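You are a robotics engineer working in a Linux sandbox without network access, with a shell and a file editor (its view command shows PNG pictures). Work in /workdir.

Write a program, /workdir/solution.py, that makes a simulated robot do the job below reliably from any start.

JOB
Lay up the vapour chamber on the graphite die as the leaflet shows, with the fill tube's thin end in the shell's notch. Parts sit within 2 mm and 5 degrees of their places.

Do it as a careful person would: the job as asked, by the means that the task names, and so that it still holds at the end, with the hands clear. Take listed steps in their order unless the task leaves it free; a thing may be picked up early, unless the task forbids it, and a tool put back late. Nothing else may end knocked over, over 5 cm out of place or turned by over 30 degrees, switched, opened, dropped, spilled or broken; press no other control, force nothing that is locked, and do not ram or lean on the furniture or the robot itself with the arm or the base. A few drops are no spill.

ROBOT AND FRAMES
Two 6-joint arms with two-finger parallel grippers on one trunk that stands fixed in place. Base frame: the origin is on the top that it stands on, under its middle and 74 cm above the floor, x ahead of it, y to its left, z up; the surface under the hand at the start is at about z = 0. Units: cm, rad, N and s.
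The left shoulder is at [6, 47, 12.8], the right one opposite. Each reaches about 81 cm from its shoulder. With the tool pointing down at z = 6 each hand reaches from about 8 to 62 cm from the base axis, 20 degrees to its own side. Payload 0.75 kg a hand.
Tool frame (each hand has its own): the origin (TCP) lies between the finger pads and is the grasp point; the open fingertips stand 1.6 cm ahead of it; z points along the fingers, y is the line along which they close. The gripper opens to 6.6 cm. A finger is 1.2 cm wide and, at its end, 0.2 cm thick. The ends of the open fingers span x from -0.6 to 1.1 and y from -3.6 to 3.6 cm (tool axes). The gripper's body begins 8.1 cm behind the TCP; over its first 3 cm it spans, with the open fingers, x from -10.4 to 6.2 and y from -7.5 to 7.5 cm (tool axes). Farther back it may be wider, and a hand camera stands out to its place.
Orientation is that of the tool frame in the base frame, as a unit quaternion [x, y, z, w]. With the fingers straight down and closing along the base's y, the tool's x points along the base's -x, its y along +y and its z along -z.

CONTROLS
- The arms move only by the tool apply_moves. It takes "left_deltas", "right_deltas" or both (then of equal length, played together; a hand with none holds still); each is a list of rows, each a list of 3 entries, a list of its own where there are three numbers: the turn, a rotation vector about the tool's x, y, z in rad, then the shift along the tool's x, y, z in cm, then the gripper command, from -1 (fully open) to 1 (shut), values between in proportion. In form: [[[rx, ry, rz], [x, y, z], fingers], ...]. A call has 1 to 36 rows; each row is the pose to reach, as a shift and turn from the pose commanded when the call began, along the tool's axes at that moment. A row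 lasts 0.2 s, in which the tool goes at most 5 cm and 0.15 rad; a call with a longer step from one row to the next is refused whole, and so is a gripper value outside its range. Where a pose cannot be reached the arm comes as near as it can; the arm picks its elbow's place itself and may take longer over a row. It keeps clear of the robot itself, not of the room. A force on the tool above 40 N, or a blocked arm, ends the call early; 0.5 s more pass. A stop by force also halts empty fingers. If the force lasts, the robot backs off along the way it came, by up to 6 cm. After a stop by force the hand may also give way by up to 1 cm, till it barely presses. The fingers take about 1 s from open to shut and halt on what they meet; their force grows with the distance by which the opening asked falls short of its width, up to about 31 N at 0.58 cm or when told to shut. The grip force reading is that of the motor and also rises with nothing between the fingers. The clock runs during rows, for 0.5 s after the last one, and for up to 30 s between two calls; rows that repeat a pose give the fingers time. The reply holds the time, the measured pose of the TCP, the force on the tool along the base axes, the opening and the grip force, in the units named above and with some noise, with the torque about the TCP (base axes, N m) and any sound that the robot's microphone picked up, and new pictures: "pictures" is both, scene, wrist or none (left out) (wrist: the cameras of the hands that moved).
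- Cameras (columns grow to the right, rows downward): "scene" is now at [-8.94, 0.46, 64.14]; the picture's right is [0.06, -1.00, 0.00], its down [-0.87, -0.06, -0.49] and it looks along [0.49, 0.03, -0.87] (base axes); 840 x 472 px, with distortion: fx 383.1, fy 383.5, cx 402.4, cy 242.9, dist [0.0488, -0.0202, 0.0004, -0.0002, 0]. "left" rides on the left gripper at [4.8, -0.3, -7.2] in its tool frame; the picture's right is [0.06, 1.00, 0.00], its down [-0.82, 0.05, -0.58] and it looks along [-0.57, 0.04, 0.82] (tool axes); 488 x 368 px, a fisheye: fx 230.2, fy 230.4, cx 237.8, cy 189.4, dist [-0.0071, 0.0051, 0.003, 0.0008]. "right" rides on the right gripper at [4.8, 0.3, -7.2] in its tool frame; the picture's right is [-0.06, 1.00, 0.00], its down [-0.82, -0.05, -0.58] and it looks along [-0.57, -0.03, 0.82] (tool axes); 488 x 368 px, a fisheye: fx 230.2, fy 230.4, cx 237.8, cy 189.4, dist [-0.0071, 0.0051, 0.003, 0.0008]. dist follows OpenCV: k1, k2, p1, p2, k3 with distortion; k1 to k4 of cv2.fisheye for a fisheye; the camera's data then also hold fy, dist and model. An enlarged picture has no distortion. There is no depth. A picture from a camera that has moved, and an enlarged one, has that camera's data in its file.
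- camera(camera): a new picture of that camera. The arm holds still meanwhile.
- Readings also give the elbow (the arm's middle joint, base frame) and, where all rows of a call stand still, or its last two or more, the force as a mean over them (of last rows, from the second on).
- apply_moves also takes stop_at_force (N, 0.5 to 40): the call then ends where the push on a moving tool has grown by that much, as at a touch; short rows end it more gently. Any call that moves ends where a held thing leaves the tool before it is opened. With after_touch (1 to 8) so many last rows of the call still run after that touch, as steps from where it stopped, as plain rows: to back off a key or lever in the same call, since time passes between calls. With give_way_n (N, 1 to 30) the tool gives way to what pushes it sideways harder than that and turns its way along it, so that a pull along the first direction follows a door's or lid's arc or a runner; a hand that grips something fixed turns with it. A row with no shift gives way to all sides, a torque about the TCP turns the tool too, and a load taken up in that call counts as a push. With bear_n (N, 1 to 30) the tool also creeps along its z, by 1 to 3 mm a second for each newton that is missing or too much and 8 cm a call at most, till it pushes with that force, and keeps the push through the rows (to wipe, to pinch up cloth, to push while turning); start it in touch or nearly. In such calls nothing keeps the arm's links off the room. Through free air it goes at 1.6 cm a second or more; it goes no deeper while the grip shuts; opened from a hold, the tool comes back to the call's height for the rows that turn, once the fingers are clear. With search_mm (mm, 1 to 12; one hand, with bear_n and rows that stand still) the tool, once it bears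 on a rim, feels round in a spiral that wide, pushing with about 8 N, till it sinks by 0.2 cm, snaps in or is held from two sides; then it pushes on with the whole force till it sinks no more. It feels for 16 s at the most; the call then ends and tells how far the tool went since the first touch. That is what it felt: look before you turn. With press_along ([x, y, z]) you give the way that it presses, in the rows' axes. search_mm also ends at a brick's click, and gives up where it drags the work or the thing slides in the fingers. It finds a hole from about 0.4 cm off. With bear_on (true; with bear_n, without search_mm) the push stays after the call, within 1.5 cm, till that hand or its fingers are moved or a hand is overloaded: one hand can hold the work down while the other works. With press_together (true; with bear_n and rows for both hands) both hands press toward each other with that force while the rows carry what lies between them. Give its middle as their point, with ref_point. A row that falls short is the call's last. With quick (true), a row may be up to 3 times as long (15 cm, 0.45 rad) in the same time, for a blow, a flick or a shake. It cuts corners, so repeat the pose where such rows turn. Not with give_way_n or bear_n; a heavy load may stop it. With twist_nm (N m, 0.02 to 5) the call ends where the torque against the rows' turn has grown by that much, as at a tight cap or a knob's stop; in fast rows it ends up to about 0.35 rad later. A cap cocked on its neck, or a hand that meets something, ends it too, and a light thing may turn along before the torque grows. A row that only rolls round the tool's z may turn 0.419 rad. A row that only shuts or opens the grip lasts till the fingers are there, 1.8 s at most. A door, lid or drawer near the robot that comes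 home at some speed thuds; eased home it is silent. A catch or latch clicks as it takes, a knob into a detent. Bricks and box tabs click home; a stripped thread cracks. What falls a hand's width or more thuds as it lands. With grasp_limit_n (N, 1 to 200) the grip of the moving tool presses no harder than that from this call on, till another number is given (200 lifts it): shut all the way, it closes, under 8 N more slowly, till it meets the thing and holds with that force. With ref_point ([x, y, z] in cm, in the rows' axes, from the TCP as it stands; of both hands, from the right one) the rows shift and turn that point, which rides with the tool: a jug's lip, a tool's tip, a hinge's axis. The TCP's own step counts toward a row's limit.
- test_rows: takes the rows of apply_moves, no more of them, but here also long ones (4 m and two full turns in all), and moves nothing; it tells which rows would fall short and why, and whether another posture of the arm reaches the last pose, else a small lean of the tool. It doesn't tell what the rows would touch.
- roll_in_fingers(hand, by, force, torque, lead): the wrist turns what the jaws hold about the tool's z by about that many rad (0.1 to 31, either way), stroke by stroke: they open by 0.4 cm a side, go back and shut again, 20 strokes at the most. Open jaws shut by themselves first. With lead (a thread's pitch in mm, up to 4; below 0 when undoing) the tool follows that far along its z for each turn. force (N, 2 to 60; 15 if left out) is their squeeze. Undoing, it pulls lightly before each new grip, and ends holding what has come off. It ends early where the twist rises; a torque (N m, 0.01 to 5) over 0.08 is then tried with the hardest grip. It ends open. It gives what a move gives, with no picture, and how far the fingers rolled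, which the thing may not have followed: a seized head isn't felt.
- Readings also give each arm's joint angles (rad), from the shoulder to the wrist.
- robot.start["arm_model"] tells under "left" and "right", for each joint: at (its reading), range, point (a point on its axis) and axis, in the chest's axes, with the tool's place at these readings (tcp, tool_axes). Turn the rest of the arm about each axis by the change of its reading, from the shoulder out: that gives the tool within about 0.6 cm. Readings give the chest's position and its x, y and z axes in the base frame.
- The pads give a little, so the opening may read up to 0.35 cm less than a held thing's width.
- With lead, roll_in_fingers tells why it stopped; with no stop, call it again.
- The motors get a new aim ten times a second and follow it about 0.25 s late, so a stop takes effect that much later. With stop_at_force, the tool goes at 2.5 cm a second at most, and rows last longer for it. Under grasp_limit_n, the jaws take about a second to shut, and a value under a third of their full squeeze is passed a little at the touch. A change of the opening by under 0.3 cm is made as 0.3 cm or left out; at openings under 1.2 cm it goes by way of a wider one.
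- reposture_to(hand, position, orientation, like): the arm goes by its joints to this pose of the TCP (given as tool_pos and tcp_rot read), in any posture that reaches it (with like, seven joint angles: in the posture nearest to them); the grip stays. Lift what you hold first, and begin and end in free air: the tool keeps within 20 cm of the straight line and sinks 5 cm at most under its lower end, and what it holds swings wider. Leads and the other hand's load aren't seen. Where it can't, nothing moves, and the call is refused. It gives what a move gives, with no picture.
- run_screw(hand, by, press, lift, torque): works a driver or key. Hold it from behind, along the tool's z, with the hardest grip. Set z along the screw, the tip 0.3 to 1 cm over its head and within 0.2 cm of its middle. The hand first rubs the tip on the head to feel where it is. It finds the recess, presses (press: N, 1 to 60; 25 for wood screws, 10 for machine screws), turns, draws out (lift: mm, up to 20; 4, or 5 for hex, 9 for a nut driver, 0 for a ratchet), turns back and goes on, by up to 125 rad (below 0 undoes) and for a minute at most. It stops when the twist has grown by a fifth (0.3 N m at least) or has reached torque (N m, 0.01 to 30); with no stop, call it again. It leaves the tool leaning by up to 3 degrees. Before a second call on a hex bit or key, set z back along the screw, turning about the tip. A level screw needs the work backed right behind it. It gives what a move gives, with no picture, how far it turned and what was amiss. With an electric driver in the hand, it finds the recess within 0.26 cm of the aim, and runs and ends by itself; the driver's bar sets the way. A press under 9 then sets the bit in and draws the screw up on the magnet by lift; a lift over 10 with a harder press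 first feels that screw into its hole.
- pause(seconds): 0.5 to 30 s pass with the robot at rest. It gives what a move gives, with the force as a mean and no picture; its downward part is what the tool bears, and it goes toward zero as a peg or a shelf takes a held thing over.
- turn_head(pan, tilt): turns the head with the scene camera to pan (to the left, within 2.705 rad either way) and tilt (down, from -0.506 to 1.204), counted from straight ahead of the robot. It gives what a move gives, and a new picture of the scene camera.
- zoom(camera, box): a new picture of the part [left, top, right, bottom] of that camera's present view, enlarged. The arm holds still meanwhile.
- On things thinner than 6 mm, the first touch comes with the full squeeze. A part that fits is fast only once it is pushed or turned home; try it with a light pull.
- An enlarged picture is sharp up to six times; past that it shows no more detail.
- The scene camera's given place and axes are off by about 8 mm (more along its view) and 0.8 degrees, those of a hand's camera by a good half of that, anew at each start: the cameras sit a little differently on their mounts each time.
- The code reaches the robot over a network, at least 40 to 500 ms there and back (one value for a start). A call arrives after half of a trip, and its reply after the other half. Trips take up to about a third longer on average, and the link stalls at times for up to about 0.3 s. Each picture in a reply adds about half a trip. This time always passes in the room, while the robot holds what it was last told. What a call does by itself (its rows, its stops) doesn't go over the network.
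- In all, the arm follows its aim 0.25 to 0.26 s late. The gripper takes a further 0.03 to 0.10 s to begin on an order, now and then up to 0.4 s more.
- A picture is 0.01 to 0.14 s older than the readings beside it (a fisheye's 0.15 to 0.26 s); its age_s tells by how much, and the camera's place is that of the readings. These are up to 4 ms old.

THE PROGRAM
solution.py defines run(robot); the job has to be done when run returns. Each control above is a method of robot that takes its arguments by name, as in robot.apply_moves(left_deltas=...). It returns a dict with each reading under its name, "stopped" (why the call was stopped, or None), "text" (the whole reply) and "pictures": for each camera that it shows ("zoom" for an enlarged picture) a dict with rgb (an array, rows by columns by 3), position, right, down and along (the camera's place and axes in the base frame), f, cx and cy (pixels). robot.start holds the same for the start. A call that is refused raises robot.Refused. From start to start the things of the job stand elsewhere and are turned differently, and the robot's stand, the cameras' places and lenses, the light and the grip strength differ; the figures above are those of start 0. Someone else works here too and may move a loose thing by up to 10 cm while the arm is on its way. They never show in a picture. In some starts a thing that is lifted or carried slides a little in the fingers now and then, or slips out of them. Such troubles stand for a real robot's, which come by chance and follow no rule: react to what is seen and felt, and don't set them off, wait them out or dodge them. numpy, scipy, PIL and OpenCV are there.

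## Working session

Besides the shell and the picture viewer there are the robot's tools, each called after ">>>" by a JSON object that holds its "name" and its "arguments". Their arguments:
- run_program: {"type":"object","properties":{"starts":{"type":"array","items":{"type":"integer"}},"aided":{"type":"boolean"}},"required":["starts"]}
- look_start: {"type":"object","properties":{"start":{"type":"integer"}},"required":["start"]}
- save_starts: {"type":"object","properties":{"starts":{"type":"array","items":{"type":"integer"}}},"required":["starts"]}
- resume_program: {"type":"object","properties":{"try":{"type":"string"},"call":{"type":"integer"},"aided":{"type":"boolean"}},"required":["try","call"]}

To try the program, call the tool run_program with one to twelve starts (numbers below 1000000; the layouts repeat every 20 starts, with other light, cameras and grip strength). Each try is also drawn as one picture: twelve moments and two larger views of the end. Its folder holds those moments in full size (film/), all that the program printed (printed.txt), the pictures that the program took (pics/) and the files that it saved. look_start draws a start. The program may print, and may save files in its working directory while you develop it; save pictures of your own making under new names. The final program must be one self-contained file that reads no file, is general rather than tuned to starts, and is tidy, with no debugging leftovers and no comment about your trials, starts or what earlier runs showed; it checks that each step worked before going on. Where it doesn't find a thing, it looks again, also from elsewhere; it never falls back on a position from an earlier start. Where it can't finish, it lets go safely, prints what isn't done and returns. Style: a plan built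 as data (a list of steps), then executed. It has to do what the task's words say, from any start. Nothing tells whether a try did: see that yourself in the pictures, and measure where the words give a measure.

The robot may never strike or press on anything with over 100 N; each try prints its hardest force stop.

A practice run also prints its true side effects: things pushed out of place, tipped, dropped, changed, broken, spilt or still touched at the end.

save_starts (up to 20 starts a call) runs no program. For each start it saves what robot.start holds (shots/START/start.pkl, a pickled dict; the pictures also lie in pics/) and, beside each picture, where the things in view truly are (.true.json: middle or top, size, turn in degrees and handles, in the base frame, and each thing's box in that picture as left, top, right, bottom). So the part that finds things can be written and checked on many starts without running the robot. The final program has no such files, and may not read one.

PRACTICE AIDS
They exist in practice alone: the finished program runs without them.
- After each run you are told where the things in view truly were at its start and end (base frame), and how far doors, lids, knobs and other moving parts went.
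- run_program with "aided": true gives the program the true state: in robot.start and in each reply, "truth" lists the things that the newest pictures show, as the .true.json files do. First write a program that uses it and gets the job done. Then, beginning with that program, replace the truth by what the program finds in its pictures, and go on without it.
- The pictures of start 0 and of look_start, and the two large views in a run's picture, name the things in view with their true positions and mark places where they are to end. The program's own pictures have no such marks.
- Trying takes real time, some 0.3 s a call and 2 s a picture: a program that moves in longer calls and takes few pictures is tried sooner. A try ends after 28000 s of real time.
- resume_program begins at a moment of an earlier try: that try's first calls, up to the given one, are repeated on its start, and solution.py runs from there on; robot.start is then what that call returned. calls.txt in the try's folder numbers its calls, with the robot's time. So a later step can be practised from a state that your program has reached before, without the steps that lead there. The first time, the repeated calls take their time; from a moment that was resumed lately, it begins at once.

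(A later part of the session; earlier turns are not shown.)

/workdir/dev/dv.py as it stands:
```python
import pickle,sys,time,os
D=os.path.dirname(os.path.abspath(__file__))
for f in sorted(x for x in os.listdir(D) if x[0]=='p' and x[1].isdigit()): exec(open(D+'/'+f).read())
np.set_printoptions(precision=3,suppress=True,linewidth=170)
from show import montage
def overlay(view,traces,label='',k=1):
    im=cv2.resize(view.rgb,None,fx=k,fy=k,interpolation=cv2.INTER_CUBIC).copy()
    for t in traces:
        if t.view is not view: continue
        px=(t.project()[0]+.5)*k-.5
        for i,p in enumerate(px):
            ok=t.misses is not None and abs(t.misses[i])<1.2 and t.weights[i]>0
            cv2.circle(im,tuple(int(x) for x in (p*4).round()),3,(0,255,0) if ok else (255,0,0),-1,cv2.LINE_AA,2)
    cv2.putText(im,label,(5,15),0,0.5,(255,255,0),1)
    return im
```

```bash
cd /workdir/dev; cat p3_vision.py p4_detect.py
```

```text
# ---------------------------------------------------------------- edge fitting

class Body:
    """Something with a pose in the world: a part, a fixture, a finger or a camera."""

    def __init__(self, name, shape=None, frame=None):
        self.name, self.shape, self.frame = name, shape, frame

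    @property
    def position(self):
        return self.frame[:3, 3]


class View:
    """One picture, with the lens that took it and the body of its camera."""

    WAYS = 8

    def __init__(self, picture, camera):
        self.camera, self.rgb = camera, picture["rgb"]
        self.height, self.width = self.rgb.shape[:2]
        self.focal = np.array([picture["f"], picture.get("fy", picture["f"])])
        self.centre = np.array([picture["cx"], picture["cy"]])
        self.fisheye = picture.get("model") == "fisheye"
        self.dist = picture.get("dist")
        self.tone = cv2.GaussianBlur(np.sqrt(self.rgb.astype(np.float32) + 8), (0, 0), 0.7)
        self.levels = {}

    @staticmethod
    def stated_frame(picture):
        axes = np.array([picture["right"], picture["down"], picture["along"]]).T
        return pose(picture["position"], Rotation.from_matrix(axes).as_matrix())

    def lens(self, local):
        """Pixels of points given in the camera's axes."""
        side, depth = local[..., :2], local[..., 2:]
        if self.fisheye:
            radius = norm(side, -1)[..., None] + 1e-9
            angle = np.arctan2(radius, depth)
            plane = side * angle * np.polyval([*self.dist[::-1], 1], angle ** 2) / radius
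        else:
            plane = side / np.maximum(depth, 1e-3)
            if self.dist is not None:
                k1, k2, p1, p2, k3 = self.dist
                square = (plane ** 2).sum(axis=-1, keepdims=True).clip(0, 3)
                skew = 2 * (plane @ [p2, p1])[..., None] * plane + square * [p2, p1]
                plane = plane * np.polyval([k3, k2, k1, 1], square) + skew
        return plane * self.focal + self.centre

    def pixels(self, points):
        return self.lens(apply(inverse(self.camera.frame), points))

    def inside(self, pixels, border=4):
        within = ((pixels > border) & (pixels < (self.width - border, self.height - border)))
        lit = norm((pixels - self.centre) / self.focal, -1) < (1.05 if self.fisheye else 9)
        return within.all(axis=-1) & lit

    def sample(self, pixels, image=None):
        pixels = pixels.astype(np.float32)
        return cv2.remap(self.tone if image is None else image, pixels[..., 0], pixels[..., 1],
                         cv2.INTER_LINEAR, borderMode=cv2.BORDER_REPLICATE)

    def edge_maps(self, blur):
        """For each direction of an edge's normal, how near an edge of that direction is."""
        if 0 not in self.levels:
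            self.levels[0] = directed_edges(self.tone, self.WAYS)
        if blur not in self.levels:
            brush = cv2.getStructuringElement(cv2.MORPH_ELLIPSE, (int(blur) | 1,) * 2)
            self.levels[blur] = np.array([cv2.GaussianBlur(cv2.dilate(m, brush), (0, 0), blur / 2)
                                          for m in self.levels[0]])
        return self.levels[blur]


def directed_edges(tone, ways):
    gx, gy = (cv2.Sobel(tone, cv2.CV_32F, *order, scale=1 / 8) for order in ((1, 0), (0, 1)))
    xx, xy, yy = (cv2.blur(p.mean(axis=2), (3, 3)) for p in (gx * gx, gx * gy, gy * gy))
    power = np.hypot(xx - yy, 2 * xy)
    strength = np.sqrt(power)
    strength = (strength / (strength + 0.25)) ** 2
    doubled = np.arctan2(2 * xy, xx - yy)
    return np.array([strength * np.cos(doubled - 2 * np.pi * k / ways).clip(0) ** 2
                     for k in range(ways)], np.float32)


class Trace:
    """The edges of one body that one view should show."""

    SPACING = 3.0

    def __init__(self, view, body, others):
        self.view, self.body = view, body
        eye = view.camera.position
        points, tangents = body.shape.edges(apply(inverse(body.frame), eye))
        self.points, self.tangents = points, tangents
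        pixels, normals, stretch = self.project()
        count = np.floor(np.cumsum(stretch * Shape.PITCH / self.SPACING))
        keep = np.flatnonzero((np.diff(count, prepend=-1) > 0) & view.inside(pixels))
        for other in [body] + [o for o in others if o is not body]:
            back = inverse(other.frame)
            seen = ~other.shape.hides(apply(back @ body.frame, points[keep]), apply(back, eye),
                                      -0.012 if other is body else other.shape.halo)
            keep = keep[seen]
        self.points, self.tangents = points[keep], tangents[keep]
        self.targets = self.weights = self.misses = None

    def project(self):
        """Pixels, their edge normals, and the pixels per centimetre along the edge."""
        frame = inverse(self.view.camera.frame) @ self.body.frame
        pixels = self.view.lens(apply(frame, self.points))
        ahead = (self.view.lens(apply(frame, self.points + 1e-3 * self.tangents)) - pixels) / 1e-3
        return pixels, unit(ahead)[:, ::-1] * [1, -1], norm(ahead, 1)

    def slopes(self, normals):
        """How each point moves along its normal with a step of the body or of the camera."""
        points = apply(self.body.frame, self.points)
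        pixels = self.view.pixels(points)
        shift = np.stack([((self.view.pixels(points + 1e-4 * e) - pixels) * normals).sum(axis=1)
                          for e in np.eye(3)], axis=1) / 1e-4
        camera = self.view.camera
        return {self.body: np.c_[shift, np.cross(points - self.body.position, shift)],
                camera: -np.c_[shift, np.cross(points - camera.position, shift)]}

    def match(self, reach):
        """Finds the picture's edge nearest to each point, within reach pixels."""
        pixels, normals, _ = self.project()
        offsets = np.arange(-np.ceil(reach) - 2, np.ceil(reach) + 2.1, 0.5)
        lines = pixels[:, None] + offsets[:, None] * normals[:, None]
        sideways = normals[:, None, ::-1] * [1, -1]
        strips = [self.view.sample(lines + k * sideways) for k in (-1.2, 0, 1.2)]
        strip = sum(strips) / 3
        across = np.sqrt(((strip[:, 3:] - strip[:, :-3]) ** 2).mean(axis=2)) / 1.5
        askew = np.sqrt(((strips[2] - strips[0]) ** 2).mean(axis=2))[:, 2:-2] / 2.4
        before, peak, after = across[:, :-2], across[:, 1:-1], across[:, 2:]
        where = (offsets[2:-3] + 0.25
                 + 0.25 * (before - after) / np.minimum(before - 2 * peak + after, -1e-6))
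        clear = (peak >= before) & (peak > after) & (askew[:, :-1] < 0.8 * peak)
        trust = np.where(clear, (peak / (peak + 0.12)) ** 2 * (peak > 0.06), 0)
        best = (trust * np.exp(-(where / reach) ** 2)).argmax(axis=1)
        rows = np.arange(len(best))
        self.misses = np.where(trust[rows, best] > 0, where[rows, best], 99).clip(-99, 99)
        self.weights = trust[rows, best] * (np.abs(self.misses) < reach + 1)
        self.targets = pixels + self.misses[:, None] * normals
        # An edge of the picture belongs to the nearest of the model's parallel edges only.
        near = KDTree(pixels).query(self.targets, k=min(5, len(pixels)))[1]
        apart = self.targets[:, None] - pixels[near]
        rival = np.abs((apart * normals[near]).sum(axis=2))
        abreast = norm(apart, 2) ** 2 - rival ** 2 < self.SPACING ** 2 / 2
        parallel = np.abs((normals[:, None] * normals[near]).sum(axis=2)) > 0.9
        self.weights[(abreast & parallel & (rival < np.abs(self.misses)[:, None] - 0.4)).any(1)] = 0

    def support(self, within=1.2):
        """The summed trust of the points that lie on an edge of the picture."""
        return float((self.weights * np.exp(-(self.misses / within) ** 2 / 2)).sum())


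def traces_of(views, bodies, others):
    traces = [Trace(view, body, others) for view in views for body in bodies]
    return [trace for trace in traces if len(trace.points) > 2]


def refine(traces, priors, reaches=(3, 2, 1.5, 1.5)):
    """Moves the bodies in priors, {body: (frame, covariance)}, until the traces lie on edges.

    Returns the covariance of their steps, in the order of priors.
    """
    slots = {body: slice(6 * i, 6 * i + 6) for i, body in enumerate(priors)}
    stiffness = block_diag(*[np.linalg.inv(doubt) for _, doubt in priors.values()])
    for reach in reaches:
        for trace in traces:
            trace.match(reach)
        for _ in range(3):
            matrix = stiffness.copy()
            pull = stiffness @ np.concatenate([gap(frame, body.frame)
                                               for body, (frame, _) in priors.items()])
            for trace in traces:
                pixels, normals, _ = trace.project()
                trace.misses = ((trace.targets - pixels) * normals).sum(axis=1)
                weights = trace.weights / (1 + (trace.misses / (0.35 * reach)) ** 2) ** 2
                slopes = np.zeros((len(pixels), len(pull)))
                for body, block in trace.slopes(normals).items():
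                    if body in slots:
                        slopes[:, slots[body]] = block
                matrix += (slopes.T * weights) @ slopes
                pull += slopes.T @ (weights * trace.misses)
            step = np.linalg.solve(matrix, pull)
            for body, slot in slots.items():
                body.frame = nudge(body.frame, step[slot])
    return np.linalg.inv(matrix)


def search(traces, body, doubt, count=500):
    """Moves body (a thing or a camera) to the best edge match that its covariance allows."""
    if not traces:
        return
    firmness = np.linalg.inv(doubt)
    random = np.random.default_rng(0)
    total = sum(len(trace.points) for trace in traces)
    stride = max(1, total // 250)
    stiffness, jobs = np.zeros((6, 6)), []
    for trace in traces:
        _, normals, _ = trace.project()
        slopes = trace.slopes(normals)[body]
        stiffness += slopes.T @ slopes / total
        ways = np.round(np.arctan2(normals[:, 1], normals[:, 0]) / np.pi * View.WAYS)
        jobs.append((trace.view, apply(trace.body.frame, trace.points[::stride]),
                     ways[::stride].astype(int) % View.WAYS))

    def scores(steps, blur):
        turns, result = turn(steps[:, 3:]), 0
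        for view, points, ways in jobs:
            if view.camera is body:
                moved = (points - body.position - steps[:, None, :3]) @ turns
            else:
                moved = (points - body.position) @ turns.transpose(0, 2, 1) + steps[:, None, :3]
            u, v = view.pixels(moved + body.position).round().astype(int).transpose(2, 0, 1)
            maps = view.edge_maps(blur)
            result += maps[ways, v.clip(0, view.height - 1), u.clip(0, view.width - 1)].sum(axis=1)
        return result * stride / total - 0.003 * ((steps @ firmness) * steps).sum(axis=1)

    scatter = np.sqrt(np.trace(stiffness @ doubt))
    steps = random.normal(size=(3 * count, 6)) @ np.linalg.cholesky(doubt).T
    steps[0] = 0
    for blur in [b for b in (24, 12, 6) if b < scatter] + [3, 1.5]:
        jitter = np.linalg.cholesky(np.linalg.inv(stiffness * (2 / blur) ** 2 + 6 * firmness))
        for _ in range(3):
            best = steps[np.argsort(-scores(steps, blur))[:count // 20]]
            offspring = np.repeat(best, 19, axis=0)
            steps = np.vstack([best, offspring + random.normal(size=offspring.shape) @ jitter.T])
    body.frame = nudge(body.frame, steps[scores(steps, 1.5).argmax()])


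def agreement(traces):
    """The share of the traced edges that the pictures bear out."""
    count = sum(len(trace.points) for trace in traces)
    return sum(trace.support() for trace in traces) / count if count else 0.0


def fit(views, body, others, doubt, reaches=(3, 2, 1.5, 1.5)):
    """Fits one thing to the pictures, starting from its present pose; returns the agreement."""
    start = body.frame
    search(traces_of(views, [body], others), body, doubt)
    refine(traces_of(views, [body], others), {body: (start, doubt)}, reaches[:2])
    traces = traces_of(views, [body], others)
    refine(traces, {body: (start, doubt)}, reaches[2:])
    return agreement(traces)


# ---------------------------------------------------------------- finding things

def colour_maps(rgb, bench):
    """How much each pixel looks like each material, given the colour of the blue bench."""
    light = np.log(rgb.astype(np.float32) + 12) - np.log(bench + 12).astype(np.float32)
    warmth, brightness = light[..., 0] - light[..., 2], light[..., 1]

    def ramp(value, low, high):
        return ((value - low) / (high - low)).clip(0, 1)

    copper, plain = ramp(warmth, 0.65, 0.95), ramp(warmth, 0.12, 0.32)
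    dark = ramp(brightness, -0.25, -0.55) * plain * (1 - copper)
    return {"copper": copper, "plain": plain, "dark": dark, "metal": plain * (1 - copper)}


def bench_colour(view):
    """The median colour of the bench in front of the robot."""
    grid = np.stack(np.meshgrid(np.arange(0, 45.0), np.arange(-35, 35.0), [0.0]), -1)[:, :, 0]
    colours = view.sample(view.pixels(grid), view.rgb).reshape(-1, 3).astype(float)
    blueness = (colours[:, 2] + 12) / (colours[:, 0] + 12)
    return np.median(colours[blueness >= np.median(blueness)], axis=0)


def outline(kind, count=40):
    """Points round a thing's footprint, their outward normals, and the side each lies on."""
    half, rows = np.array(kind.size) / 2, []
    if not kind.period:
        normals = Shape.spokes(UP, count)[:, :2]
        return half * normals, normals, np.arange(count) * 4 // count
    for axis in (0, 1):
        number = max(2, round(count / 2 * half[1 - axis] / half.sum()))
        for side in SIDES:
            for share in np.linspace(-1, 1, number) * (1 - 1 / number):
                rows.append((np.roll([side * half[axis], share * half[1 - axis]], axis),
                             np.roll([side, 0], axis), 2 * axis + (side > 0)))
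    return [np.array(column) for column in zip(*rows)]


def candidates(view, kind, height, bench, area, cell, most=5):
    """Likely level poses of a thing at this height, best first, from a top view of the area."""
    xs, ys = (np.arange(low, high, cell) for low, high in area)
    pixels = view.pixels(np.stack(np.meshgrid(xs, ys, [height + kind.top]), -1)[:, :, 0])
    seen = view.inside(pixels, 1).astype(np.float32)
    colour = colour_maps(view.sample(pixels, view.rgb), bench)[kind.colour] * seen
    slack = np.ones((1 + 2 * round(0.015 * max(kind.size) / cell),) * 2)
    edges = [cv2.blur(cv2.dilate(m * seen, slack), (3, 3))
             for m in directed_edges(view.sample(pixels), View.WAYS)]
    rim = int((norm(kind.size) / 2 + 1) / cell) + 2
    colour, *edges = (np.pad(m, rim) for m in [cv2.blur(colour, (3, 3)), *edges])
    points, normals, sides = outline(kind)
    depth = min(0.6, kind.width / 4)

    def shifted(image, offset):
        u, v = np.round(offset / cell).astype(int) + rim
        return image[v:v + len(ys), u:u + len(xs)]

    best, best_yaw = np.zeros(seen.shape, np.float32), np.zeros(seen.shape)
    turns = int(np.clip(6 * max(kind.size), 45, 90)) if kind.period else 1
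    for yaw in np.arange(turns) * np.pi / turns:
        spin = turn(UP * yaw)[:2, :2].T
        sums = np.zeros((4, *seen.shape), np.float32)
        for point, normal, side in zip(points @ spin, normals @ spin, sides):
            way = round(np.arctan2(normal[1], normal[0]) / np.pi * View.WAYS) % View.WAYS
            contrast = shifted(colour, point - depth * normal) - shifted(colour, point + normal / 2)
            sums[side] += shifted(edges[way], point) + 0.5 * contrast
        means = sums / np.bincount(sides).astype(np.float32)[:, None, None]
        score = means.clip(0.1).prod(axis=0) ** 0.25
        best_yaw[score > best] = yaw
        best = np.maximum(best, score)
    found = []
    for _ in range(most):
        v, u = np.unravel_index(best.argmax(), best.shape)
        found.append((float(best[v, u]), flat(xs[u], ys[v], height, best_yaw[v, u])))
        cv2.circle(best, (int(u), int(v)), int(max(1.5, kind.width / 2) / cell), 0, -1)
    return found
```

```bash
cd /workdir/dev; cat p5_arm.py p6_hand.py
```

```text
# ---------------------------------------------------------------- the arms

JOINTS = [0, 1, 3, 4, 5, 6]
FULL_OPENING = 6.6
TRAVEL_HEIGHT = 12.0


def tool_down(yaw):
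    """The tool's axes with the fingers straight down and its x, the camera's side, toward yaw."""
    return turn(UP * yaw) @ np.diag([1.0, -1.0, -1.0])


class Arm:
    """An arm's kinematics, and a Kalman filter for where its camera truly is.

    The filter's state holds six numbers each for the errors of the base, the joints' zeros, their
    sag, their sag under a load, the camera's mount, and a local rest that fades with travel.
    """

    REST = np.array([0.15, 0.15, 0.15, 0.008, 0.008, 0.008])
    PLAY = np.array([0.03, 0.03, 0.03, 0.002, 0.002, 0.002])

    def __init__(self, start, side):
        model = start["arm_model"][side]
        chest = pose(start["chest position"], np.array(start["chest axes"]).T)
        self.zero, self.limits = np.array(model["at"])[JOINTS], np.array(model["range"])[JOINTS]
        self.pivots = apply(chest, np.array(model["point"])[JOINTS])
        self.axes = unit(np.array(model["axis"])[JOINTS]) @ chest[:3, :3].T
        axes = Rotation.from_matrix(np.array(model["tool_axes"]).T).as_matrix()
        self.tool_at_zero = chest @ pose(model["tcp"], axes)
        self.mount = inverse(self.tool_at_zero) @ View.stated_frame(start["pictures"][side])
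        self.errors = np.zeros(36)
        self.doubt = np.diag(np.r_[1.2, 1.2, 0.3, 0.004, 0.004, 0.015, [0.025] * 6, [0.02] * 6,
                                   [0.03] * 6, [0.3] * 3, [0.008] * 3, self.REST] ** 2)
        self.seen_at, self.load = self.zero, 0.0

    def chain(self, joints):
        """The tool's pose as the motors read it, and its Jacobian."""
        frame, axes, pivots = np.eye(4), [], []
        for axis, pivot, spin in zip(self.axes, self.pivots,
                                     turn(self.axes * (joints - self.zero)[:, None])):
            axes.append(frame[:3, :3] @ axis)
            pivots.append(apply(frame, pivot))
            frame = frame @ pose(pivot - spin @ pivot, spin)
        frame = frame @ self.tool_at_zero
        return frame, np.vstack([np.cross(axes, frame[:3, 3] - pivots).T, np.transpose(axes)])

    def tool(self, joints):
        return self.chain(joints)[0]

    def camera(self, joints, errors=None):
        """The camera's true pose at these joint readings."""
        base, zeros, sag, loaded, mount, rest = (self.errors if errors is None
                                                 else errors).reshape(6, 6)
        levers = self.chain(joints)[1][2] / 40
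        tool = self.tool(joints + zeros + levers * (sag + loaded * self.load))
        return nudge(nudge(np.eye(4), base) @ tool @ nudge(self.mount, mount), rest)

    def solve(self, frame, joints, forward=None):
        """The joints near these that bring forward (default: the tool) to frame, or None."""
        for _ in range(40):
            tool, jacobian = self.chain(joints)
            now = forward(joints) if forward else tool
            jacobian[:3] += np.cross(jacobian[3:].T, now[:3, 3] - tool[:3, 3]).T
            miss = gap(frame, now)
            if norm(miss * [1, 1, 1, 20, 20, 20]) < 0.002:
                return joints
            step = np.linalg.lstsq(jacobian, miss, rcond=None)[0]
            joints = joints + step / max(1, np.abs(step).max() / 0.4)
        return None

    def posture(self, frame):
        """Rough joint angles, elbow up, for a tool that points downward at frame."""
        offset = frame[:3, 3] - self.pivots[0]
        joints = np.array([np.arctan2(offset[1], offset[0]) * self.axes[0, 2], 0, 1.4, 0, 1.7, 0])
        tool, jacobian = self.chain(joints)
        joints[5] = wrap(yaw_of(frame) - yaw_of(tool)) * np.sign(jacobian[5, 5])
        return joints

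    def allows(self, joints, margin=0.05):
        return joints is not None and bool(
            ((joints > self.limits[:, 0] + margin) & (joints < self.limits[:, 1] - margin)).all())

    def sensitivity(self, joints):
        now = self.camera(joints)
        return np.array([gap(self.camera(joints, self.errors + 1e-5 * e), now)
                         for e in np.eye(36)]).T / 1e-5

    def expect(self, joints):
        """The camera's expected pose and its covariance, after the travel since the last look."""
        kept = np.r_[np.ones(30), [np.exp(-norm(joints - self.seen_at) / 0.5)] * 6]
        self.errors, self.doubt = self.errors * kept, self.doubt * np.outer(kept, kept)
        self.doubt[30:, 30:] += np.diag(self.REST ** 2 * (1 - kept[30:] ** 2) + self.PLAY ** 2)
        self.seen_at = joints
        slopes = self.sensitivity(joints)
        return self.camera(joints), slopes @ self.doubt @ slopes.T

    def learn(self, joints, frame, doubt):
        """Takes in the camera's pose and covariance, as fitted with the expectation as prior."""
        for _ in range(3):
            slopes = self.sensitivity(joints)
            expected = slopes @ self.doubt @ slopes.T
            gain = self.doubt @ slopes.T @ np.linalg.inv(expected)
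            self.errors = self.errors + gain @ gap(frame, self.camera(joints))
        self.doubt = self.doubt - gain @ (expected - doubt) @ gain.T



class Interrupted(Exception):
    """A move ended early, or a check failed; the step has to be begun anew."""


class Hand:
    """Moves one arm. Poses are those of the middle between the fingertips, in the world."""

    FRICTION = np.array([0.006, 0.010, 0.010, 0.004, 0.004, 0.007])
    LIFTING = np.array([0, 1, 1, 0, 0, 0])
    # A stroke turns every joint, and always this way, so that friction holds each back alike.
    WAY = np.array([-1, 1, 1, 1, -1, -1])
    SWAY = np.array([0.010, 0, 0, -0.019, 0, 0.022])

    def __init__(self, robot, side):
        self.robot, self.side, self.arm = robot, side, Arm(robot.start, side)
        self.lens = View(robot.start["pictures"][side], Body(side))
        self.camera, self.jaws = self.lens.camera, Body("jaws")
        self.to_tips = inverse(self.arm.mount) @ pose((0.3, 0, 1.6))
        self.held = self.hold = None
        self.fingers, self.parked = -1.0, False
        self.droop = np.zeros(6)
        self.read(robot.start)
        self.command, self.aim = self.arm.tool(self.joints), self.joints

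    def read(self, reply):
        """Takes in a reply; the tool's pose sharpens the coarsely rounded joint readings."""
        side = self.side
        joints = np.array(reply[side + "_joint angles"])[JOINTS]
        tool, jacobian = self.arm.chain(joints)
        stated = pose(reply[side + "_tool_pos"],
                      Rotation.from_quat(reply[side + "_tcp_rot"]).as_matrix())
        weights = np.array([0.06, 0.06, 0.06, 1, 1, 1])
        self.joints = joints + np.linalg.lstsq(
            np.vstack([jacobian * weights[:, None], np.eye(6)]),
            np.r_[gap(stated, tool) * weights, np.zeros(6)], rcond=None)[0]
        self.opening = reply[side + "_gripper_width"]
        self.jaws.shape = jaws_shape(self.opening)
        self.put_camera(self.arm.camera(self.joints))

    def follow(self, picture):
        """Takes in how the joints have crept by the time of a picture."""
        tool = View.stated_frame(picture) @ inverse(self.arm.mount)
        self.joints = self.arm.solve(tool, self.joints)

    def put_camera(self, frame):
        self.camera.frame, self.jaws.frame = frame, frame @ self.to_tips
        if self.held:
            self.held.frame = self.jaws.frame @ self.hold

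    def tips(self, joints):
        return self.arm.camera(joints) @ self.to_tips

    def solve(self, frame, joints=None):
        """The joint angles that bring the fingertips to frame, or None if there are none."""
        joints = self.arm.solve(frame, self.arm.posture(frame) if joints is None else joints,
                                self.tips)
        return joints if self.arm.allows(joints) else None

    def reach(self, frame, joints=None):
        joints = self.solve(frame, joints)
        if joints is None:
            raise Interrupted(f"the {self.side} arm cannot reach there")
        return joints

    def rows(self, frames):
        steps = [inverse(self.command) @ frame for frame in frames]
        return {self.side + "_deltas": [[turn_of(step[:3, :3]).round(7).tolist(),
                                         step[:3, 3].round(6).tolist(), self.fingers]
                                        for step in steps]}

    def play(self, path, **options):
        """Commands these joint angles, one row each."""
        self.parked = False
        for first in range(0, len(path), 36):
            part = path[first:first + 36]
            frames = [self.arm.tool(joints) for joints in part]
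            reply = self.robot.apply_moves(**self.rows(frames), **options)
            self.read(reply)
            self.aim = self.joints if reply["stopped"] else part[-1]
            self.command = self.arm.tool(self.aim)
            if reply["stopped"]:
                raise Interrupted(reply["stopped"])

    def line(self, start, end, pace=3.0):
        """Joint angles along a straight line of the tool, at most pace cm apart."""
        a, b = self.arm.tool(start)[:3, 3], self.arm.tool(end)[:3, 3]
        spin = sum(norm(gap(self.arm.tool(start + (end - start) * (k + 1) / 4),
                            self.arm.tool(start + (end - start) * k / 4))[3:]) for k in range(4))
        count = int(max(norm(b - a) / pace, spin / 0.11)) + 1
        path = []
        for share in np.arange(1, count + 1) / count:
            joints = start + (end - start) * share
            frame = pose(a + (b - a) * share, self.arm.tool(joints)[:3, :3])
            solved = self.arm.solve(frame, joints)
            path.append(joints if solved is None else solved)
        return path

    def order(self, joints, way):
        """The aim that brings the soft joints to these angles, when they turn this way."""
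        sag = np.array([0, 0.0004, 0.0003, 0, 0, 0]) * -self.arm.chain(joints)[1][2]
        return joints - sag - self.droop * self.LIFTING + self.FRICTION * way

    def go(self, *stops, pace=3.0):
        """Moves along straight lines through these joint angles."""
        path = [self.joints]
        for joints in stops:
            path += self.line(path[-1], joints, pace)
        ways = (np.diff(path, axis=0) / 0.004).clip(-1, 1)
        self.play([self.order(joints, way) for joints, way in zip(path[1:], ways)])

    def shift(self, height, pace=0.75):
        self.go(self.reach(lifted(self.jaws.frame, height), self.joints), pace=pace)

    def rise(self, height):
        """Lifts the fingertips straight up to this height, or as far as the arm reaches."""
        for _ in range(2):
            missing = height - self.jaws.position[2]
            while missing > 0.5 and self.solve(lifted(self.jaws.frame, missing + 1),
                                               self.joints) is None:
                missing -= 1
            if missing > 0.5:
                self.shift(missing, pace=1.2)

    def stroke(self, frame, gain):
        """Arrives at frame from above, briskly and always alike, and learns how the joints droop."""
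        joints = self.reach(frame, self.joints)
        start = self.order(self.reach(lifted(frame, 1.0), joints) + self.SWAY, -self.WAY)
        end = self.order(joints, self.WAY) - self.droop * (1 - self.LIFTING)
        self.play(self.line(self.aim, start, 2.0)
                  + [end + (start - end) * share for share in (1, 0.6, 0.25, 0)])
        self.droop = self.droop + gain * (self.joints - joints).clip(-0.015, 0.015)

    def grip(self, opening, **options):
        """Opens or shuts the fingers, with the arm's aim eased first so that it does not creep."""
        self.play([self.order(self.joints, 0)])
        self.fingers = float(np.clip(1 - 2 * opening / FULL_OPENING, -1, 1))
        self.play([self.aim] * 2, **options)

    def repose(self, joints):
        """Goes to these joint angles by an absolute order, so that the aim is known exactly."""
        tool = self.arm.tool(joints)
        self.read(self.robot.reposture_to(
            hand=self.side, position=tool[:3, 3].tolist(), like=np.insert(joints, 2, 0).tolist(),
            orientation=Rotation.from_matrix(tool[:3, :3]).as_quat().tolist()))
        self.command, self.aim = tool, joints

    def park(self):
        """Takes the hand aside, in front of its shoulder and out of the scene camera's view."""
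        if not self.parked:
            frame = pose(self.arm.pivots[1] + (20, 0, 14), tool_down(np.pi))
            joints = self.arm.solve(frame, self.arm.posture(frame))
            self.rise(TRAVEL_HEIGHT)
            self.go(joints)
            self.repose(joints)
            self.parked = True
```

```bash
cd /workdir/dev; cat p7_bench.py p8_grasp.py
```

```text
# ---------------------------------------------------------------- the bench

FIXTURES = ["die", "ribbed board", "pegged board"]
PARTS = ["shell", "sheet", "wick", "block", "weight", "ring", "ring", "ring", "tube"]
BENCH_AREA = ((-12, 68), (-58, 58))
LEVEL = spread(0.3, 0.01, 0.001, 0.03)
SCENE_DOUBT = spread(0.8, 1.2, 0.015, 0.01)
SEEN = 0.3


class Thing(Body):
    """A thing on the bench; doubt is how far it may lie from its frame, unless it is fixed."""

    def __init__(self, name, frame):
        super().__init__(name, KINDS[name].shape, frame)
        self.kind, self.fixed = KINDS[name], name == "die"
        self.doubt = spread(0.15, 0.01, 0.001, 0.015)

    def extent(self):
        return apply(self.frame, self.shape.corners())


class Bench:
    """What is known of the things on the bench, and the cameras' ways of finding it out."""

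    def __init__(self, robot):
        self.robot = robot
        self.hands = [Hand(robot, side) for side in ("left", "right")]
        self.eye = Body("scene")
        self.things, self.close_ups = [], []
        self.overview = self.colour = self.stated = None

    def named(self, name):
        return [thing for thing in self.things if thing.name == name]

    def solids(self):
        return self.things + [hand.jaws for hand in self.hands]

    def close_up(self, lens, points, margin=6):
        """An enlarged picture that holds these points, through the lens of a whole picture."""
        pixels = lens.pixels(points)
        size = np.array([lens.width, lens.height])
        middle = (pixels.min(axis=0).clip(0, size) + pixels.max(axis=0).clip(0, size)) / 2
        half = np.maximum(middle - pixels.min(axis=0).clip(0, size) + margin, size / 14)
        middle = middle.clip(size / 14, size * 13 / 14)
        box = np.r_[(middle - half).clip(0), np.minimum(middle + half, size)]
        reply = self.robot.zoom(camera=lens.camera.name, box=box.round(1).tolist())
        return View(reply["pictures"]["zoom"], lens.camera)

    def scene_close_up(self, thing):
        """An enlarged scene picture of the thing; one of this survey is used again if it will do."""
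        for view in self.close_ups:
            if (view.focal[0] > 4 * self.overview.focal[0]
                    and view.inside(view.pixels(thing.extent()), 15).all()):
                return view
        self.close_ups.append(self.close_up(self.overview, thing.extent()))
        return self.close_ups[-1]

    def guesses(self, view, name, height, area=BENCH_AREA, cell=0.2):
        """For each of the likeliest free places in this view, the ways the thing may lie there."""
        kind = KINDS[name]
        found = [(score, frame) for score, frame in candidates(view, kind, height, self.colour,
                                                               area, cell, 7)
                 if not any(norm(other.position[:2] - frame[:2, 3]) < other.kind.width / 2
                            for other in self.things if other.name in PARTS and name in PARTS)]
        yaws = (0, np.pi) if kind.period > np.pi else (0,)
        return [[Thing(name, frame @ flat(0, 0, 0, yaw) @ inverse(pose(kind.middle)))
                 for yaw in yaws] for score, frame in found[:3] if score > 0.75 * found[0][0]]

    def best_fit(self, views, things, doubt=LEVEL):
        scores = [fit(views, thing, self.solids(), doubt) for thing in things]
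        return max(scores), things[int(np.argmax(scores))]

    def level_scene(self, views, reaches):
        """Fits the scene camera's height and tilt together with all things' places."""
        priors = {thing: (thing.frame, spread(2, 0.005, 0.0005, 0.05)) for thing in self.things}
        priors[self.eye] = (self.stated, SCENE_DOUBT)
        refine(traces_of(views, self.things, self.things), priors, reaches)

    def find(self, name):
        kind, sources = KINDS[name], [(self.overview, BENCH_AREA, 0.2)]
        if kind.width < 2:
            for board in self.named("pegged board"):
                area = np.array([board.extent().min(axis=0), board.extent().max(axis=0)]).T[:2]
                sources.insert(0, (self.scene_close_up(board), area, 0.06))
        for view, area, cell in sources:
            fits = [self.best_fit([self.scene_close_up(things[0])], things)
                    for things in self.guesses(view, name, kind.rest, area, cell)]
            score, thing = max(fits, key=lambda pair: pair[0], default=(0, None))
            if score > SEEN:
                self.things.append(thing)
                return thing
        return None

    def survey(self):
        picture = self.robot.camera(camera="scene")["pictures"]["scene"]
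        first = self.stated is None
        if first:
            self.eye.frame = self.stated = View.stated_frame(picture)
        self.overview, self.close_ups = View(picture, self.eye), []
        self.colour = bench_colour(self.overview)
        if first:
            for name in FIXTURES:
                guesses = self.guesses(self.overview, name, 0)
                self.things.append(self.best_fit([self.overview], guesses[0])[1])
            self.level_scene([self.overview], (4, 3, 3, 2, 2))
        self.things = [thing for thing in self.things if (thing.fixed and not first) or
                       fit([self.scene_close_up(thing)], thing, self.things,
                           spread(0.15, 0.01, 0.001, 0.01)) > SEEN]
        if first:
            self.level_scene(self.close_ups, (4, 3, 2, 2))
        for name in FIXTURES + PARTS:
            if len(self.named(name)) < (FIXTURES + PARTS).count(name):
                self.find(name)

    def calibrate(self, hand):
        """Measures where the fingertips are in the hand's camera."""
        jaws = hand.jaws
        view = self.close_up(hand.lens, apply(jaws.frame, finger_points(hand.opening, [0, 1])), 12)
        score = fit([view], jaws, [], spread(0.4, 0.4, 0.008, 0.008), (5, 3, 2, 1.5))
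        if score > SEEN:
            hand.to_tips = inverse(hand.camera.frame) @ jaws.frame
        return score

    def look(self, hand, points, part=None):
        """Finds where the hand truly is, by a loose part and what lies near it, or by the die.

        Returns a close-up of the points.
        """
        camera = hand.camera
        picture = self.robot.camera(camera=hand.side)["pictures"][hand.side]
        whole = View(picture, camera)
        hand.follow(picture)
        expected, doubt = hand.arm.expect(hand.joints)
        hand.put_camera(expected)
        close = self.close_up(hand.lens, points)
        if part:
            marks = [thing for thing in self.things if (thing.name == "die" or not thing.fixed)
                     and thing.shape.distance(apply(inverse(thing.frame), [part.position])) < 12]
        else:
            marks = [thing for thing in self.things if thing.fixed]
        priors = {camera: (expected, doubt), **{m: (m.frame, m.doubt) for m in marks if part}}

        def traces(*views, of=marks):
            hand.put_camera(camera.frame)
            return traces_of(views, of, self.solids())

        search(traces(whole), camera, 2 * doubt)
        refine(traces(whole), priors)
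        if part:
            search(traces(close, of=[part]), part, part.doubt + spread(0, 0.12, 0.008, 0))
        else:
            search(traces(close), camera, spread(0.05, 0.05, 0.003, 0.003))
        if hand.held:
            self.check_hold(hand, [close])
        final = traces(whole, close)
        found = refine(final, priors)[:6, :6]
        for mark in priors.keys() - {camera, part}:
            mark.frame = priors[mark][0]
        if agreement(final) < 0.2:
            hand.put_camera(expected)
            raise Interrupted("the hand camera does not see what it should")
        hand.arm.learn(hand.joints, camera.frame, found)
        hand.put_camera(camera.frame)
        return close

    def check_hold(self, hand, views):
        """Measures how the part lies in the fingers."""
        part, axes = hand.held, np.kron(np.eye(2), hand.jaws.frame[:3, :3])
        for slip in (1, 5):
            hand.put_camera(hand.camera.frame)
            doubt = np.diag(np.square([0.1 * slip, 0.05, 0.1 * slip, 0.015, 0.03 * slip, 0.01]))
            if fit(views, part, self.solids(), axes @ doubt @ axes.T) > SEEN:
                hand.hold = inverse(hand.jaws.frame) @ part.frame
                return
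        raise Interrupted(f"the {part.name} is not in the fingers")


# ---------------------------------------------------------------- choosing a grasp

LEANS = (0, 0.2, -0.2, 0.4, -0.4, 0.55, -0.55)
GRIPPER_BODY = np.array([(x, y, -10) for x in np.linspace(-10.7, 6.2, 5)
                         for y in np.linspace(-7.5, 7.5, 5)])


@dataclass
class Grasp:
    """A way to move a part: the hand, its fingertips in the part's frame, and both ends' turns."""
    cost: float
    hand: Hand
    tips: np.ndarray
    at_pick: np.ndarray
    at_seat: np.ndarray


def likenesses(name):
    """The turns that leave a part looking the same."""
    if name == "tube":
        return [pose(rotation=turn([0, roll, 0])) for roll in (0, 0.25, -0.25, 0.45, -0.45)]
    return [flat(0, 0, 0, yaw) for yaw in np.arange(0, 6.2, KINDS[name].period or np.pi / 8)]


def grips(kind, lean):
    """Fingertip poses in a part's frame: closing across it, leaning about the closing line."""
    across = np.pi / 2 if kind.size[1] > kind.size[0] else 0
    return [pose(kind.grip + UP * 0.25 * abs(lean), tool_down(across + yaw) @ turn([0, lean, 0]))
            for yaw in ((0, np.pi) if kind.period > np.pi else (0,))]


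def openings(kind):
    """How wide the fingers are before they take a part, and after they let go of it."""
    return min(FULL_OPENING, max(kind.width + 2, 3.6)), min(FULL_OPENING, kind.width + 1.2)


def clutter(bench, tips):
    """The share of the gripper's body that would stand over something unknown."""
    view = bench.overview
    ground = apply(tips, GRIPPER_BODY) * [1, 1, 0]
    colours = view.sample(view.pixels(ground[None]), view.rgb)
    unknown = colour_maps(colours, bench.colour)["plain"][0] > 0.5
    for thing in bench.things:
        back = inverse(thing.frame)
        unknown &= ~thing.shape.hides(apply(back, ground), apply(back, view.camera.position), 1.0)
    return unknown.mean()


def site_cost(bench, hand, part, tips, opening):
    """How awkward it is to have the fingertips there, and to come and go from above."""
    low = hand.solve(tips)
    high = None if low is None else hand.solve(lifted(tips, TRAVEL_HEIGHT - tips[2, 3]), low)
    if high is None or not hand.arm.allows(high, 0.25) or not hand.arm.allows(low, 0.25):
        return np.inf
    points = apply(lifted(tips, 0.35), finger_points(opening, np.arange(0, 5, 0.3)))
    room = min(other.shape.distance(apply(inverse(other.frame), points))
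               for other in bench.things if other is not part)
    return (3 * np.arccos(-tips[2, 2].clip(-1, 1)) + 3 * max(0, 0.7 - high[2]) + 0.05 * abs(low[5])
            + 10 * max(0, 0.3 - room) + 4 * clutter(bench, tips))


def choose_grasp(bench, part, seat):
    """The easiest grasp with which one hand can both take the part and set it on its seat."""
    best = None
    for lean, hand in product(LEANS, bench.hands):
        if best and best.cost < 6 * abs(lean):
            break
        for tips in grips(part.kind, lean):
            ends = [min(((site_cost(bench, hand, part, frame @ same @ tips, opening), same)
                         for same in likenesses(part.name)), key=lambda pair: pair[0])
                    for frame, opening in zip((part.frame, seat), openings(part.kind))]
            cost = ends[0][0] + ends[1][0]
            if cost < (best.cost if best else np.inf):
                best = Grasp(cost, hand, tips, ends[0][1], ends[1][1])
    if best is None:
        raise Interrupted(f"no hand reaches both the {part.name} and its place")
    return best
```

```bash
cd /workdir/dev; cat p9_job.py dbg.py lk.py
```

```text
# ---------------------------------------------------------------- the job

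@dataclass
class Step:
    """Sets one part on its seat, given in the frame of the thing that takes it."""
    title: str
    part: str
    on: str
    seat: tuple
    entry: float            # above the seat: where the part meets its pins, posts or forks
    floor: float = -9.0     # above the seat: how low the fingertips may go


PLAN = [
    Step("shell on the die's pins", "shell", "die", (0, 0, BED_TOP), PIN_TOP - BED_TOP),
    Step("wick over the posts", "wick", "shell", (0, 0, FLOOR), POST_TOP - FLOOR,
         floor=RIM - FLOOR + 0.22),
    *[Step(f"ring on post {number}", "ring", "shell", (x, 0, FLOOR + WICK_H),
           POST_TOP - FLOOR - WICK_H, floor=0.0) for number, x in enumerate(POSTS, 1)],
    Step("fill tube in the forks and the notch", "tube", "die", (NOTCH_X, TUBE_Y, TUBE_Z), 0.65),
    Step("closing sheet on the pins", "sheet", "die", (0, 0, BED_TOP + RIM),
         PIN_TOP - BED_TOP - RIM, floor=0.0),
    Step("pressure block on the pins", "block", "die", (0, 0, BED_TOP + RIM + SHEET_H),
         PIN_TOP - BED_TOP - RIM - SHEET_H),
    Step("ring weight on the block's peg", "weight", "block", (0, 0, BLOCK_H), PEG_TOP - BLOCK_H),
]
ATTEMPTS = 4


class Job:
    """Carries out the steps of the plan."""

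    def __init__(self, robot):
        self.bench = Bench(robot)

    def prepare(self):
        for hand in self.bench.hands:
            hand.park()
            self.bench.calibrate(hand)
        self.bench.survey()

    @staticmethod
    def steer(hand, goal, across, upright):
        """Strokes the fingertips to goal until they come to rest within this slack."""
        for count in range(16):
            hand.stroke(goal, gain=max(0.25, 0.7 / (1 + count / 2)))
            miss = gap(goal, hand.jaws.frame)
            excess = max(np.hypot(norm(miss[:2]), 4 * miss[5]) / across, abs(miss[2]) / upright,
                         norm(miss[3:5]) / 0.03)
            if excess < 1 + max(0, count - 5) / 10:
                return
        raise Interrupted(f"the {hand.side} hand does not come to rest where it should")

    def sight(self, hand, part):
        """Looks at a part that is about to be taken."""
        traces = traces_of([self.bench.look(hand, part.extent(), part)], [part],
                           self.bench.solids())
        for trace in traces:
            trace.match(2)
        if agreement(traces) < SEEN:
            raise Interrupted(f"the {part.name} is not where it was")

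    def pick(self, grasp, part):
        hand, kind = grasp.hand, part.kind
        part.frame = part.frame @ grasp.at_pick

        def goal(height=0.0):
            return lifted(part.frame @ grasp.tips, height)

        watch = partial(self.sight, hand, part)
        clear = kind.top - kind.grip[2] + 0.7
        hand.rise(TRAVEL_HEIGHT)
        hand.fingers = 1 - 2 * openings(kind)[0] / FULL_OPENING
        hand.go(hand.reach(goal(TRAVEL_HEIGHT - goal()[2, 3])))
        watch()
        hand.go(hand.reach(goal(clear + 2.5), hand.joints))
        watch()
        self.steer(hand, goal(clear), 0.25, 0.25)
        watch()
        self.steer(hand, goal(), 0.15, 0.1)
        hand.grip(0, grasp_limit_n=kind.squeeze)
        if not kind.width - 0.45 < hand.opening < kind.width + 0.15:
            raise Interrupted(f"the fingers missed the {part.name}")
        hand.held, hand.hold = part, inverse(hand.jaws.frame) @ part.frame
        hand.arm.load = kind.mass

    def release_height(self, step, kind, hold):
        """How far above its seat a part is let go, when held like this."""
        tips = apply(inverse(hold), finger_points(kind.width, [0]))
        return max(0.0, step.floor - tips[:, 2].min())

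    def place(self, step, hand, seat):
        bench, part = self.bench, hand.held

        def goal(height):
            return lifted(seat, height) @ inverse(hand.hold)

        def watch():
            bench.look(hand, np.vstack([part.extent(), apply(seat, part.shape.corners())]))

        def release():
            return self.release_height(step, part.kind, hand.hold)

        top = max(thing.extent()[:, 2].max() for thing in bench.things if thing is not part)
        carry = top + 2.5 - seat[2, 3]
        hand.rise(goal(carry)[2, 3])
        hand.go(hand.reach(goal(carry)))
        watch()
        hand.go(hand.reach(goal(step.entry + 1.8), hand.joints))
        self.steer(hand, goal(step.entry + 1.1), 0.2, 0.25)
        watch()
        self.steer(hand, goal(max(step.entry + 0.25, release())), 0.15, 0.15)
        watch()
        self.steer(hand, goal(max(step.entry + 0.25, release())), 0.06, 0.12)
        for _ in range(8):
            left = part.position[2] - seat[2, 3] - release()
            if left < 0.15 or release() > step.entry:
                break
            hand.shift(-min(left + 0.1, 1.2), pace=0.6)
            watch()
        else:
            raise Interrupted(f"the {part.name} does not go down")
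        self.let_go(hand)

    def let_go(self, hand):
        part, hand.held = hand.held, None
        hand.grip(openings(part.kind)[1])
        hand.arm.load = 0.0
        hand.rise(hand.jaws.position[2] + 2.5)
        if hand.opening < 5:
            hand.grip(FULL_OPENING)

    def verify(self, hand, part, seat):
        bench = self.bench
        part.frame = seat
        score = fit([bench.look(hand, part.extent())], part, bench.solids(), spread(0.1, 0.2, 0.03, 0.02))
        miss = gap(part.frame, seat)
        if score < SEEN or norm(miss[:2]) > 0.15 or abs(miss[2]) > 0.15 or norm(miss[3:]) > 0.06:
            raise Interrupted(f"the {part.name} is not on its seat")
        part.frame, part.fixed = nudge(seat, miss * [1, 1, 0, 0, 0, 1]), True

    def do(self, step):
        bench = self.bench
        part = next(thing for thing in bench.named(step.part) if not thing.fixed)
        seat = bench.named(step.on)[0].frame @ pose(step.seat)
        grasp = choose_grasp(bench, part, lifted(seat, max(0, step.floor)))
        for hand in bench.hands:
            if hand is not grasp.hand:
                hand.park()
        self.pick(grasp, part)
        self.place(step, grasp.hand, seat @ grasp.at_seat)
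        self.verify(grasp.hand, part, seat @ grasp.at_seat)


def run(robot):
    job = Job(robot)
    job.prepare()
    for step in PLAN:
        job.do(step)
    for hand in job.bench.hands:
        hand.park()


import pickle,time,traceback
np.set_printoptions(precision=2,suppress=True,linewidth=190)
REC=[];CLOCK=[0];NCALL=[0];LOOKS=[]
class Tap:
    def __init__(s,r): s._r=r;s.start=r.start;s.Refused=r.Refused;REC.append(('start',{},r.start))
    def __getattr__(s,n):
        f=getattr(s._r,n)
        def g(**k):
            o=f(**k);REC.append((n,k,o));NCALL[0]+=1
            if 'clock' in o: CLOCK[0]=o['clock']
            if o.get('stopped'): say('STOPPED',o['stopped'])
            return o
        return g
def say(*a): print('[%d %.0f]'%(NCALL[0],CLOCK[0]),*a,flush=True)
def md(g): return '%s mm %s deg'%((g[:3]*10).round(1),np.degrees(g[3:]).round(1))
def wrapm(cls,name):
    def deco(w):
        f=getattr(cls,name);setattr(cls,name,lambda *a,**k:w(f,*a,**k))
    return deco
def snap(b): return [(t.name,t.frame.copy(),t.fixed) for t in b.things]
@wrapm(Bench,'calibrate')
def _(f,b,h):
    t=h.to_tips;s=f(b,h);say('calib',h.side,round(s,2),'cam from tips',inverse(h.to_tips)[:3,3],md(gap(h.to_tips,t)));return s
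@wrapm(Bench,'survey')
def _(f,b,*a,**k):
    r=f(b,*a,**k)
    for t in b.things: say('  thing',t.name,t.position,round(np.degrees(yaw_of(t.frame)),1))
    return r
@wrapm(Bench,'best_fit')
def _(f,b,*a,**k):
    s,t=f(b,*a,**k);say('   fit',t.name,t.position,round(s,2));return s,t
@wrapm(Bench,'look')
def _(f,b,h,*a,**k):
    e=h.tips(h.joints);hold=h.hold;t0=time.time();n0=NCALL[0];before=snap(b);V=None
    try:
        V=f(b,h,*a,**k);return V
    finally:
        txt=''
        if V:
            for t in b.things:
                tr=traces_of([V],[t],b.solids())
                for x in tr: x.match(2)
                if tr and len(tr[0].points)>25: txt+=' %s:%.2f'%(t.name[:4],agreement(tr))
        LOOKS.append(dict(call=n0,end=NCALL[0],side=h.side,before=before,things=snap(b),camera=h.camera.frame,expected=e@inverse(h.to_tips),jaws=h.jaws.frame,opening=h.opening,held=b.things.index(h.held) if h.held in b.things else None,joints=h.joints))
        say('look',h.side[0],h.jaws.position,'innov',md(gap(h.jaws.frame,e)),txt,('hold '+str(h.hold[:3,3])+' d '+md(gap(h.hold,hold))) if h.held else '','%.1fs'%(time.time()-t0))
@wrapm(Hand,'stroke')
def _(f,h,frame,*a,**k):
    f(h,frame,*a,**k);say('   stroke',md(gap(h.jaws.frame,frame)))
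@wrapm(Hand,'shift')
def _(f,h,d,*a,**k):
    j=h.jaws.frame;f(h,d,*a,**k);say('   shift %.2f'%d,md(gap(h.jaws.frame,j)),'F',REC[-1][2][h.side+'_wrist_force'])
@wrapm(Hand,'grip')
def _(f,h,o,**k):
    j=h.jaws.frame;f(h,o,**k);say('   grip',o,'->',h.opening,REC[-1][2][h.side+'_gripper_force'],md(gap(h.jaws.frame,j)))
@wrapm(Job,'pick')
def _(f,j,g,p):
    say('PICK',p.name,g.hand.side,'cost %.2f'%g.cost,'tool z in part',g.tips[:3,2],'at',p.position);return f(j,g,p)
@wrapm(Job,'place')
def _(f,j,s,h,seat):
    say('PLACE',s.title,seat[:3,3]);return f(j,s,h,seat)
@wrapm(Job,'let_go')
def _(f,j,h):
    say('LET GO',h.held and h.held.position);return f(j,h)
@wrapm(Job,'verify')
def _(f,j,h,p,seat):
    try: return f(j,h,p,seat)
    finally: say('VERIFY',p.name,p.position,md(gap(p.frame,seat)))
_run=run
def run(robot):
    t0=time.time()
    try: _run(Tap(robot))
    except Exception: print(traceback.format_exc())
    finally:
        say('real %.0f s'%(time.time()-t0));pickle.dump((REC,LOOKS),open('rec.pkl','wb'))
from dv import *
def load(path):
    return pickle.load(open(path+'/rec.pkl','rb'))
def rebuild(REC,L,key='things'):
    cam=Body(L['side'],None,L['camera']);things=[Thing(n,f) for n,f,x in L[key]]
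    for t,(n,f,x) in zip(things,L[key]): t.fixed=x
    jaws=Body('jaws',jaws_shape(L['opening']),L['jaws'])
    views=[View(list(REC[i][2]['pictures'].values())[0],cam) for i in range(L['call']+1,L['end']+1) if REC[i][2].get('pictures')]
    return cam,things,jaws,views
if __name__=='__main__':
    import glob
    REC,LOOKS=load(glob.glob('../runs/'+sys.argv[1]+'*')[0]);ims=[];raw='raw' in sys.argv;only='z' in sys.argv
    for a in sys.argv[2:]:
        if not a.isdigit(): continue
        L=[l for l in LOOKS if l['end']==int(a)][0];cam,things,jaws,views=rebuild(REC,L)
        for v in views[only:]:
            tr=traces_of([v],things+[jaws],things+[jaws])
            for t in tr: t.match(2)
            ims.append(overlay(v,[] if raw else tr,a))
    montage(ims,min(4,len(ims)))
```

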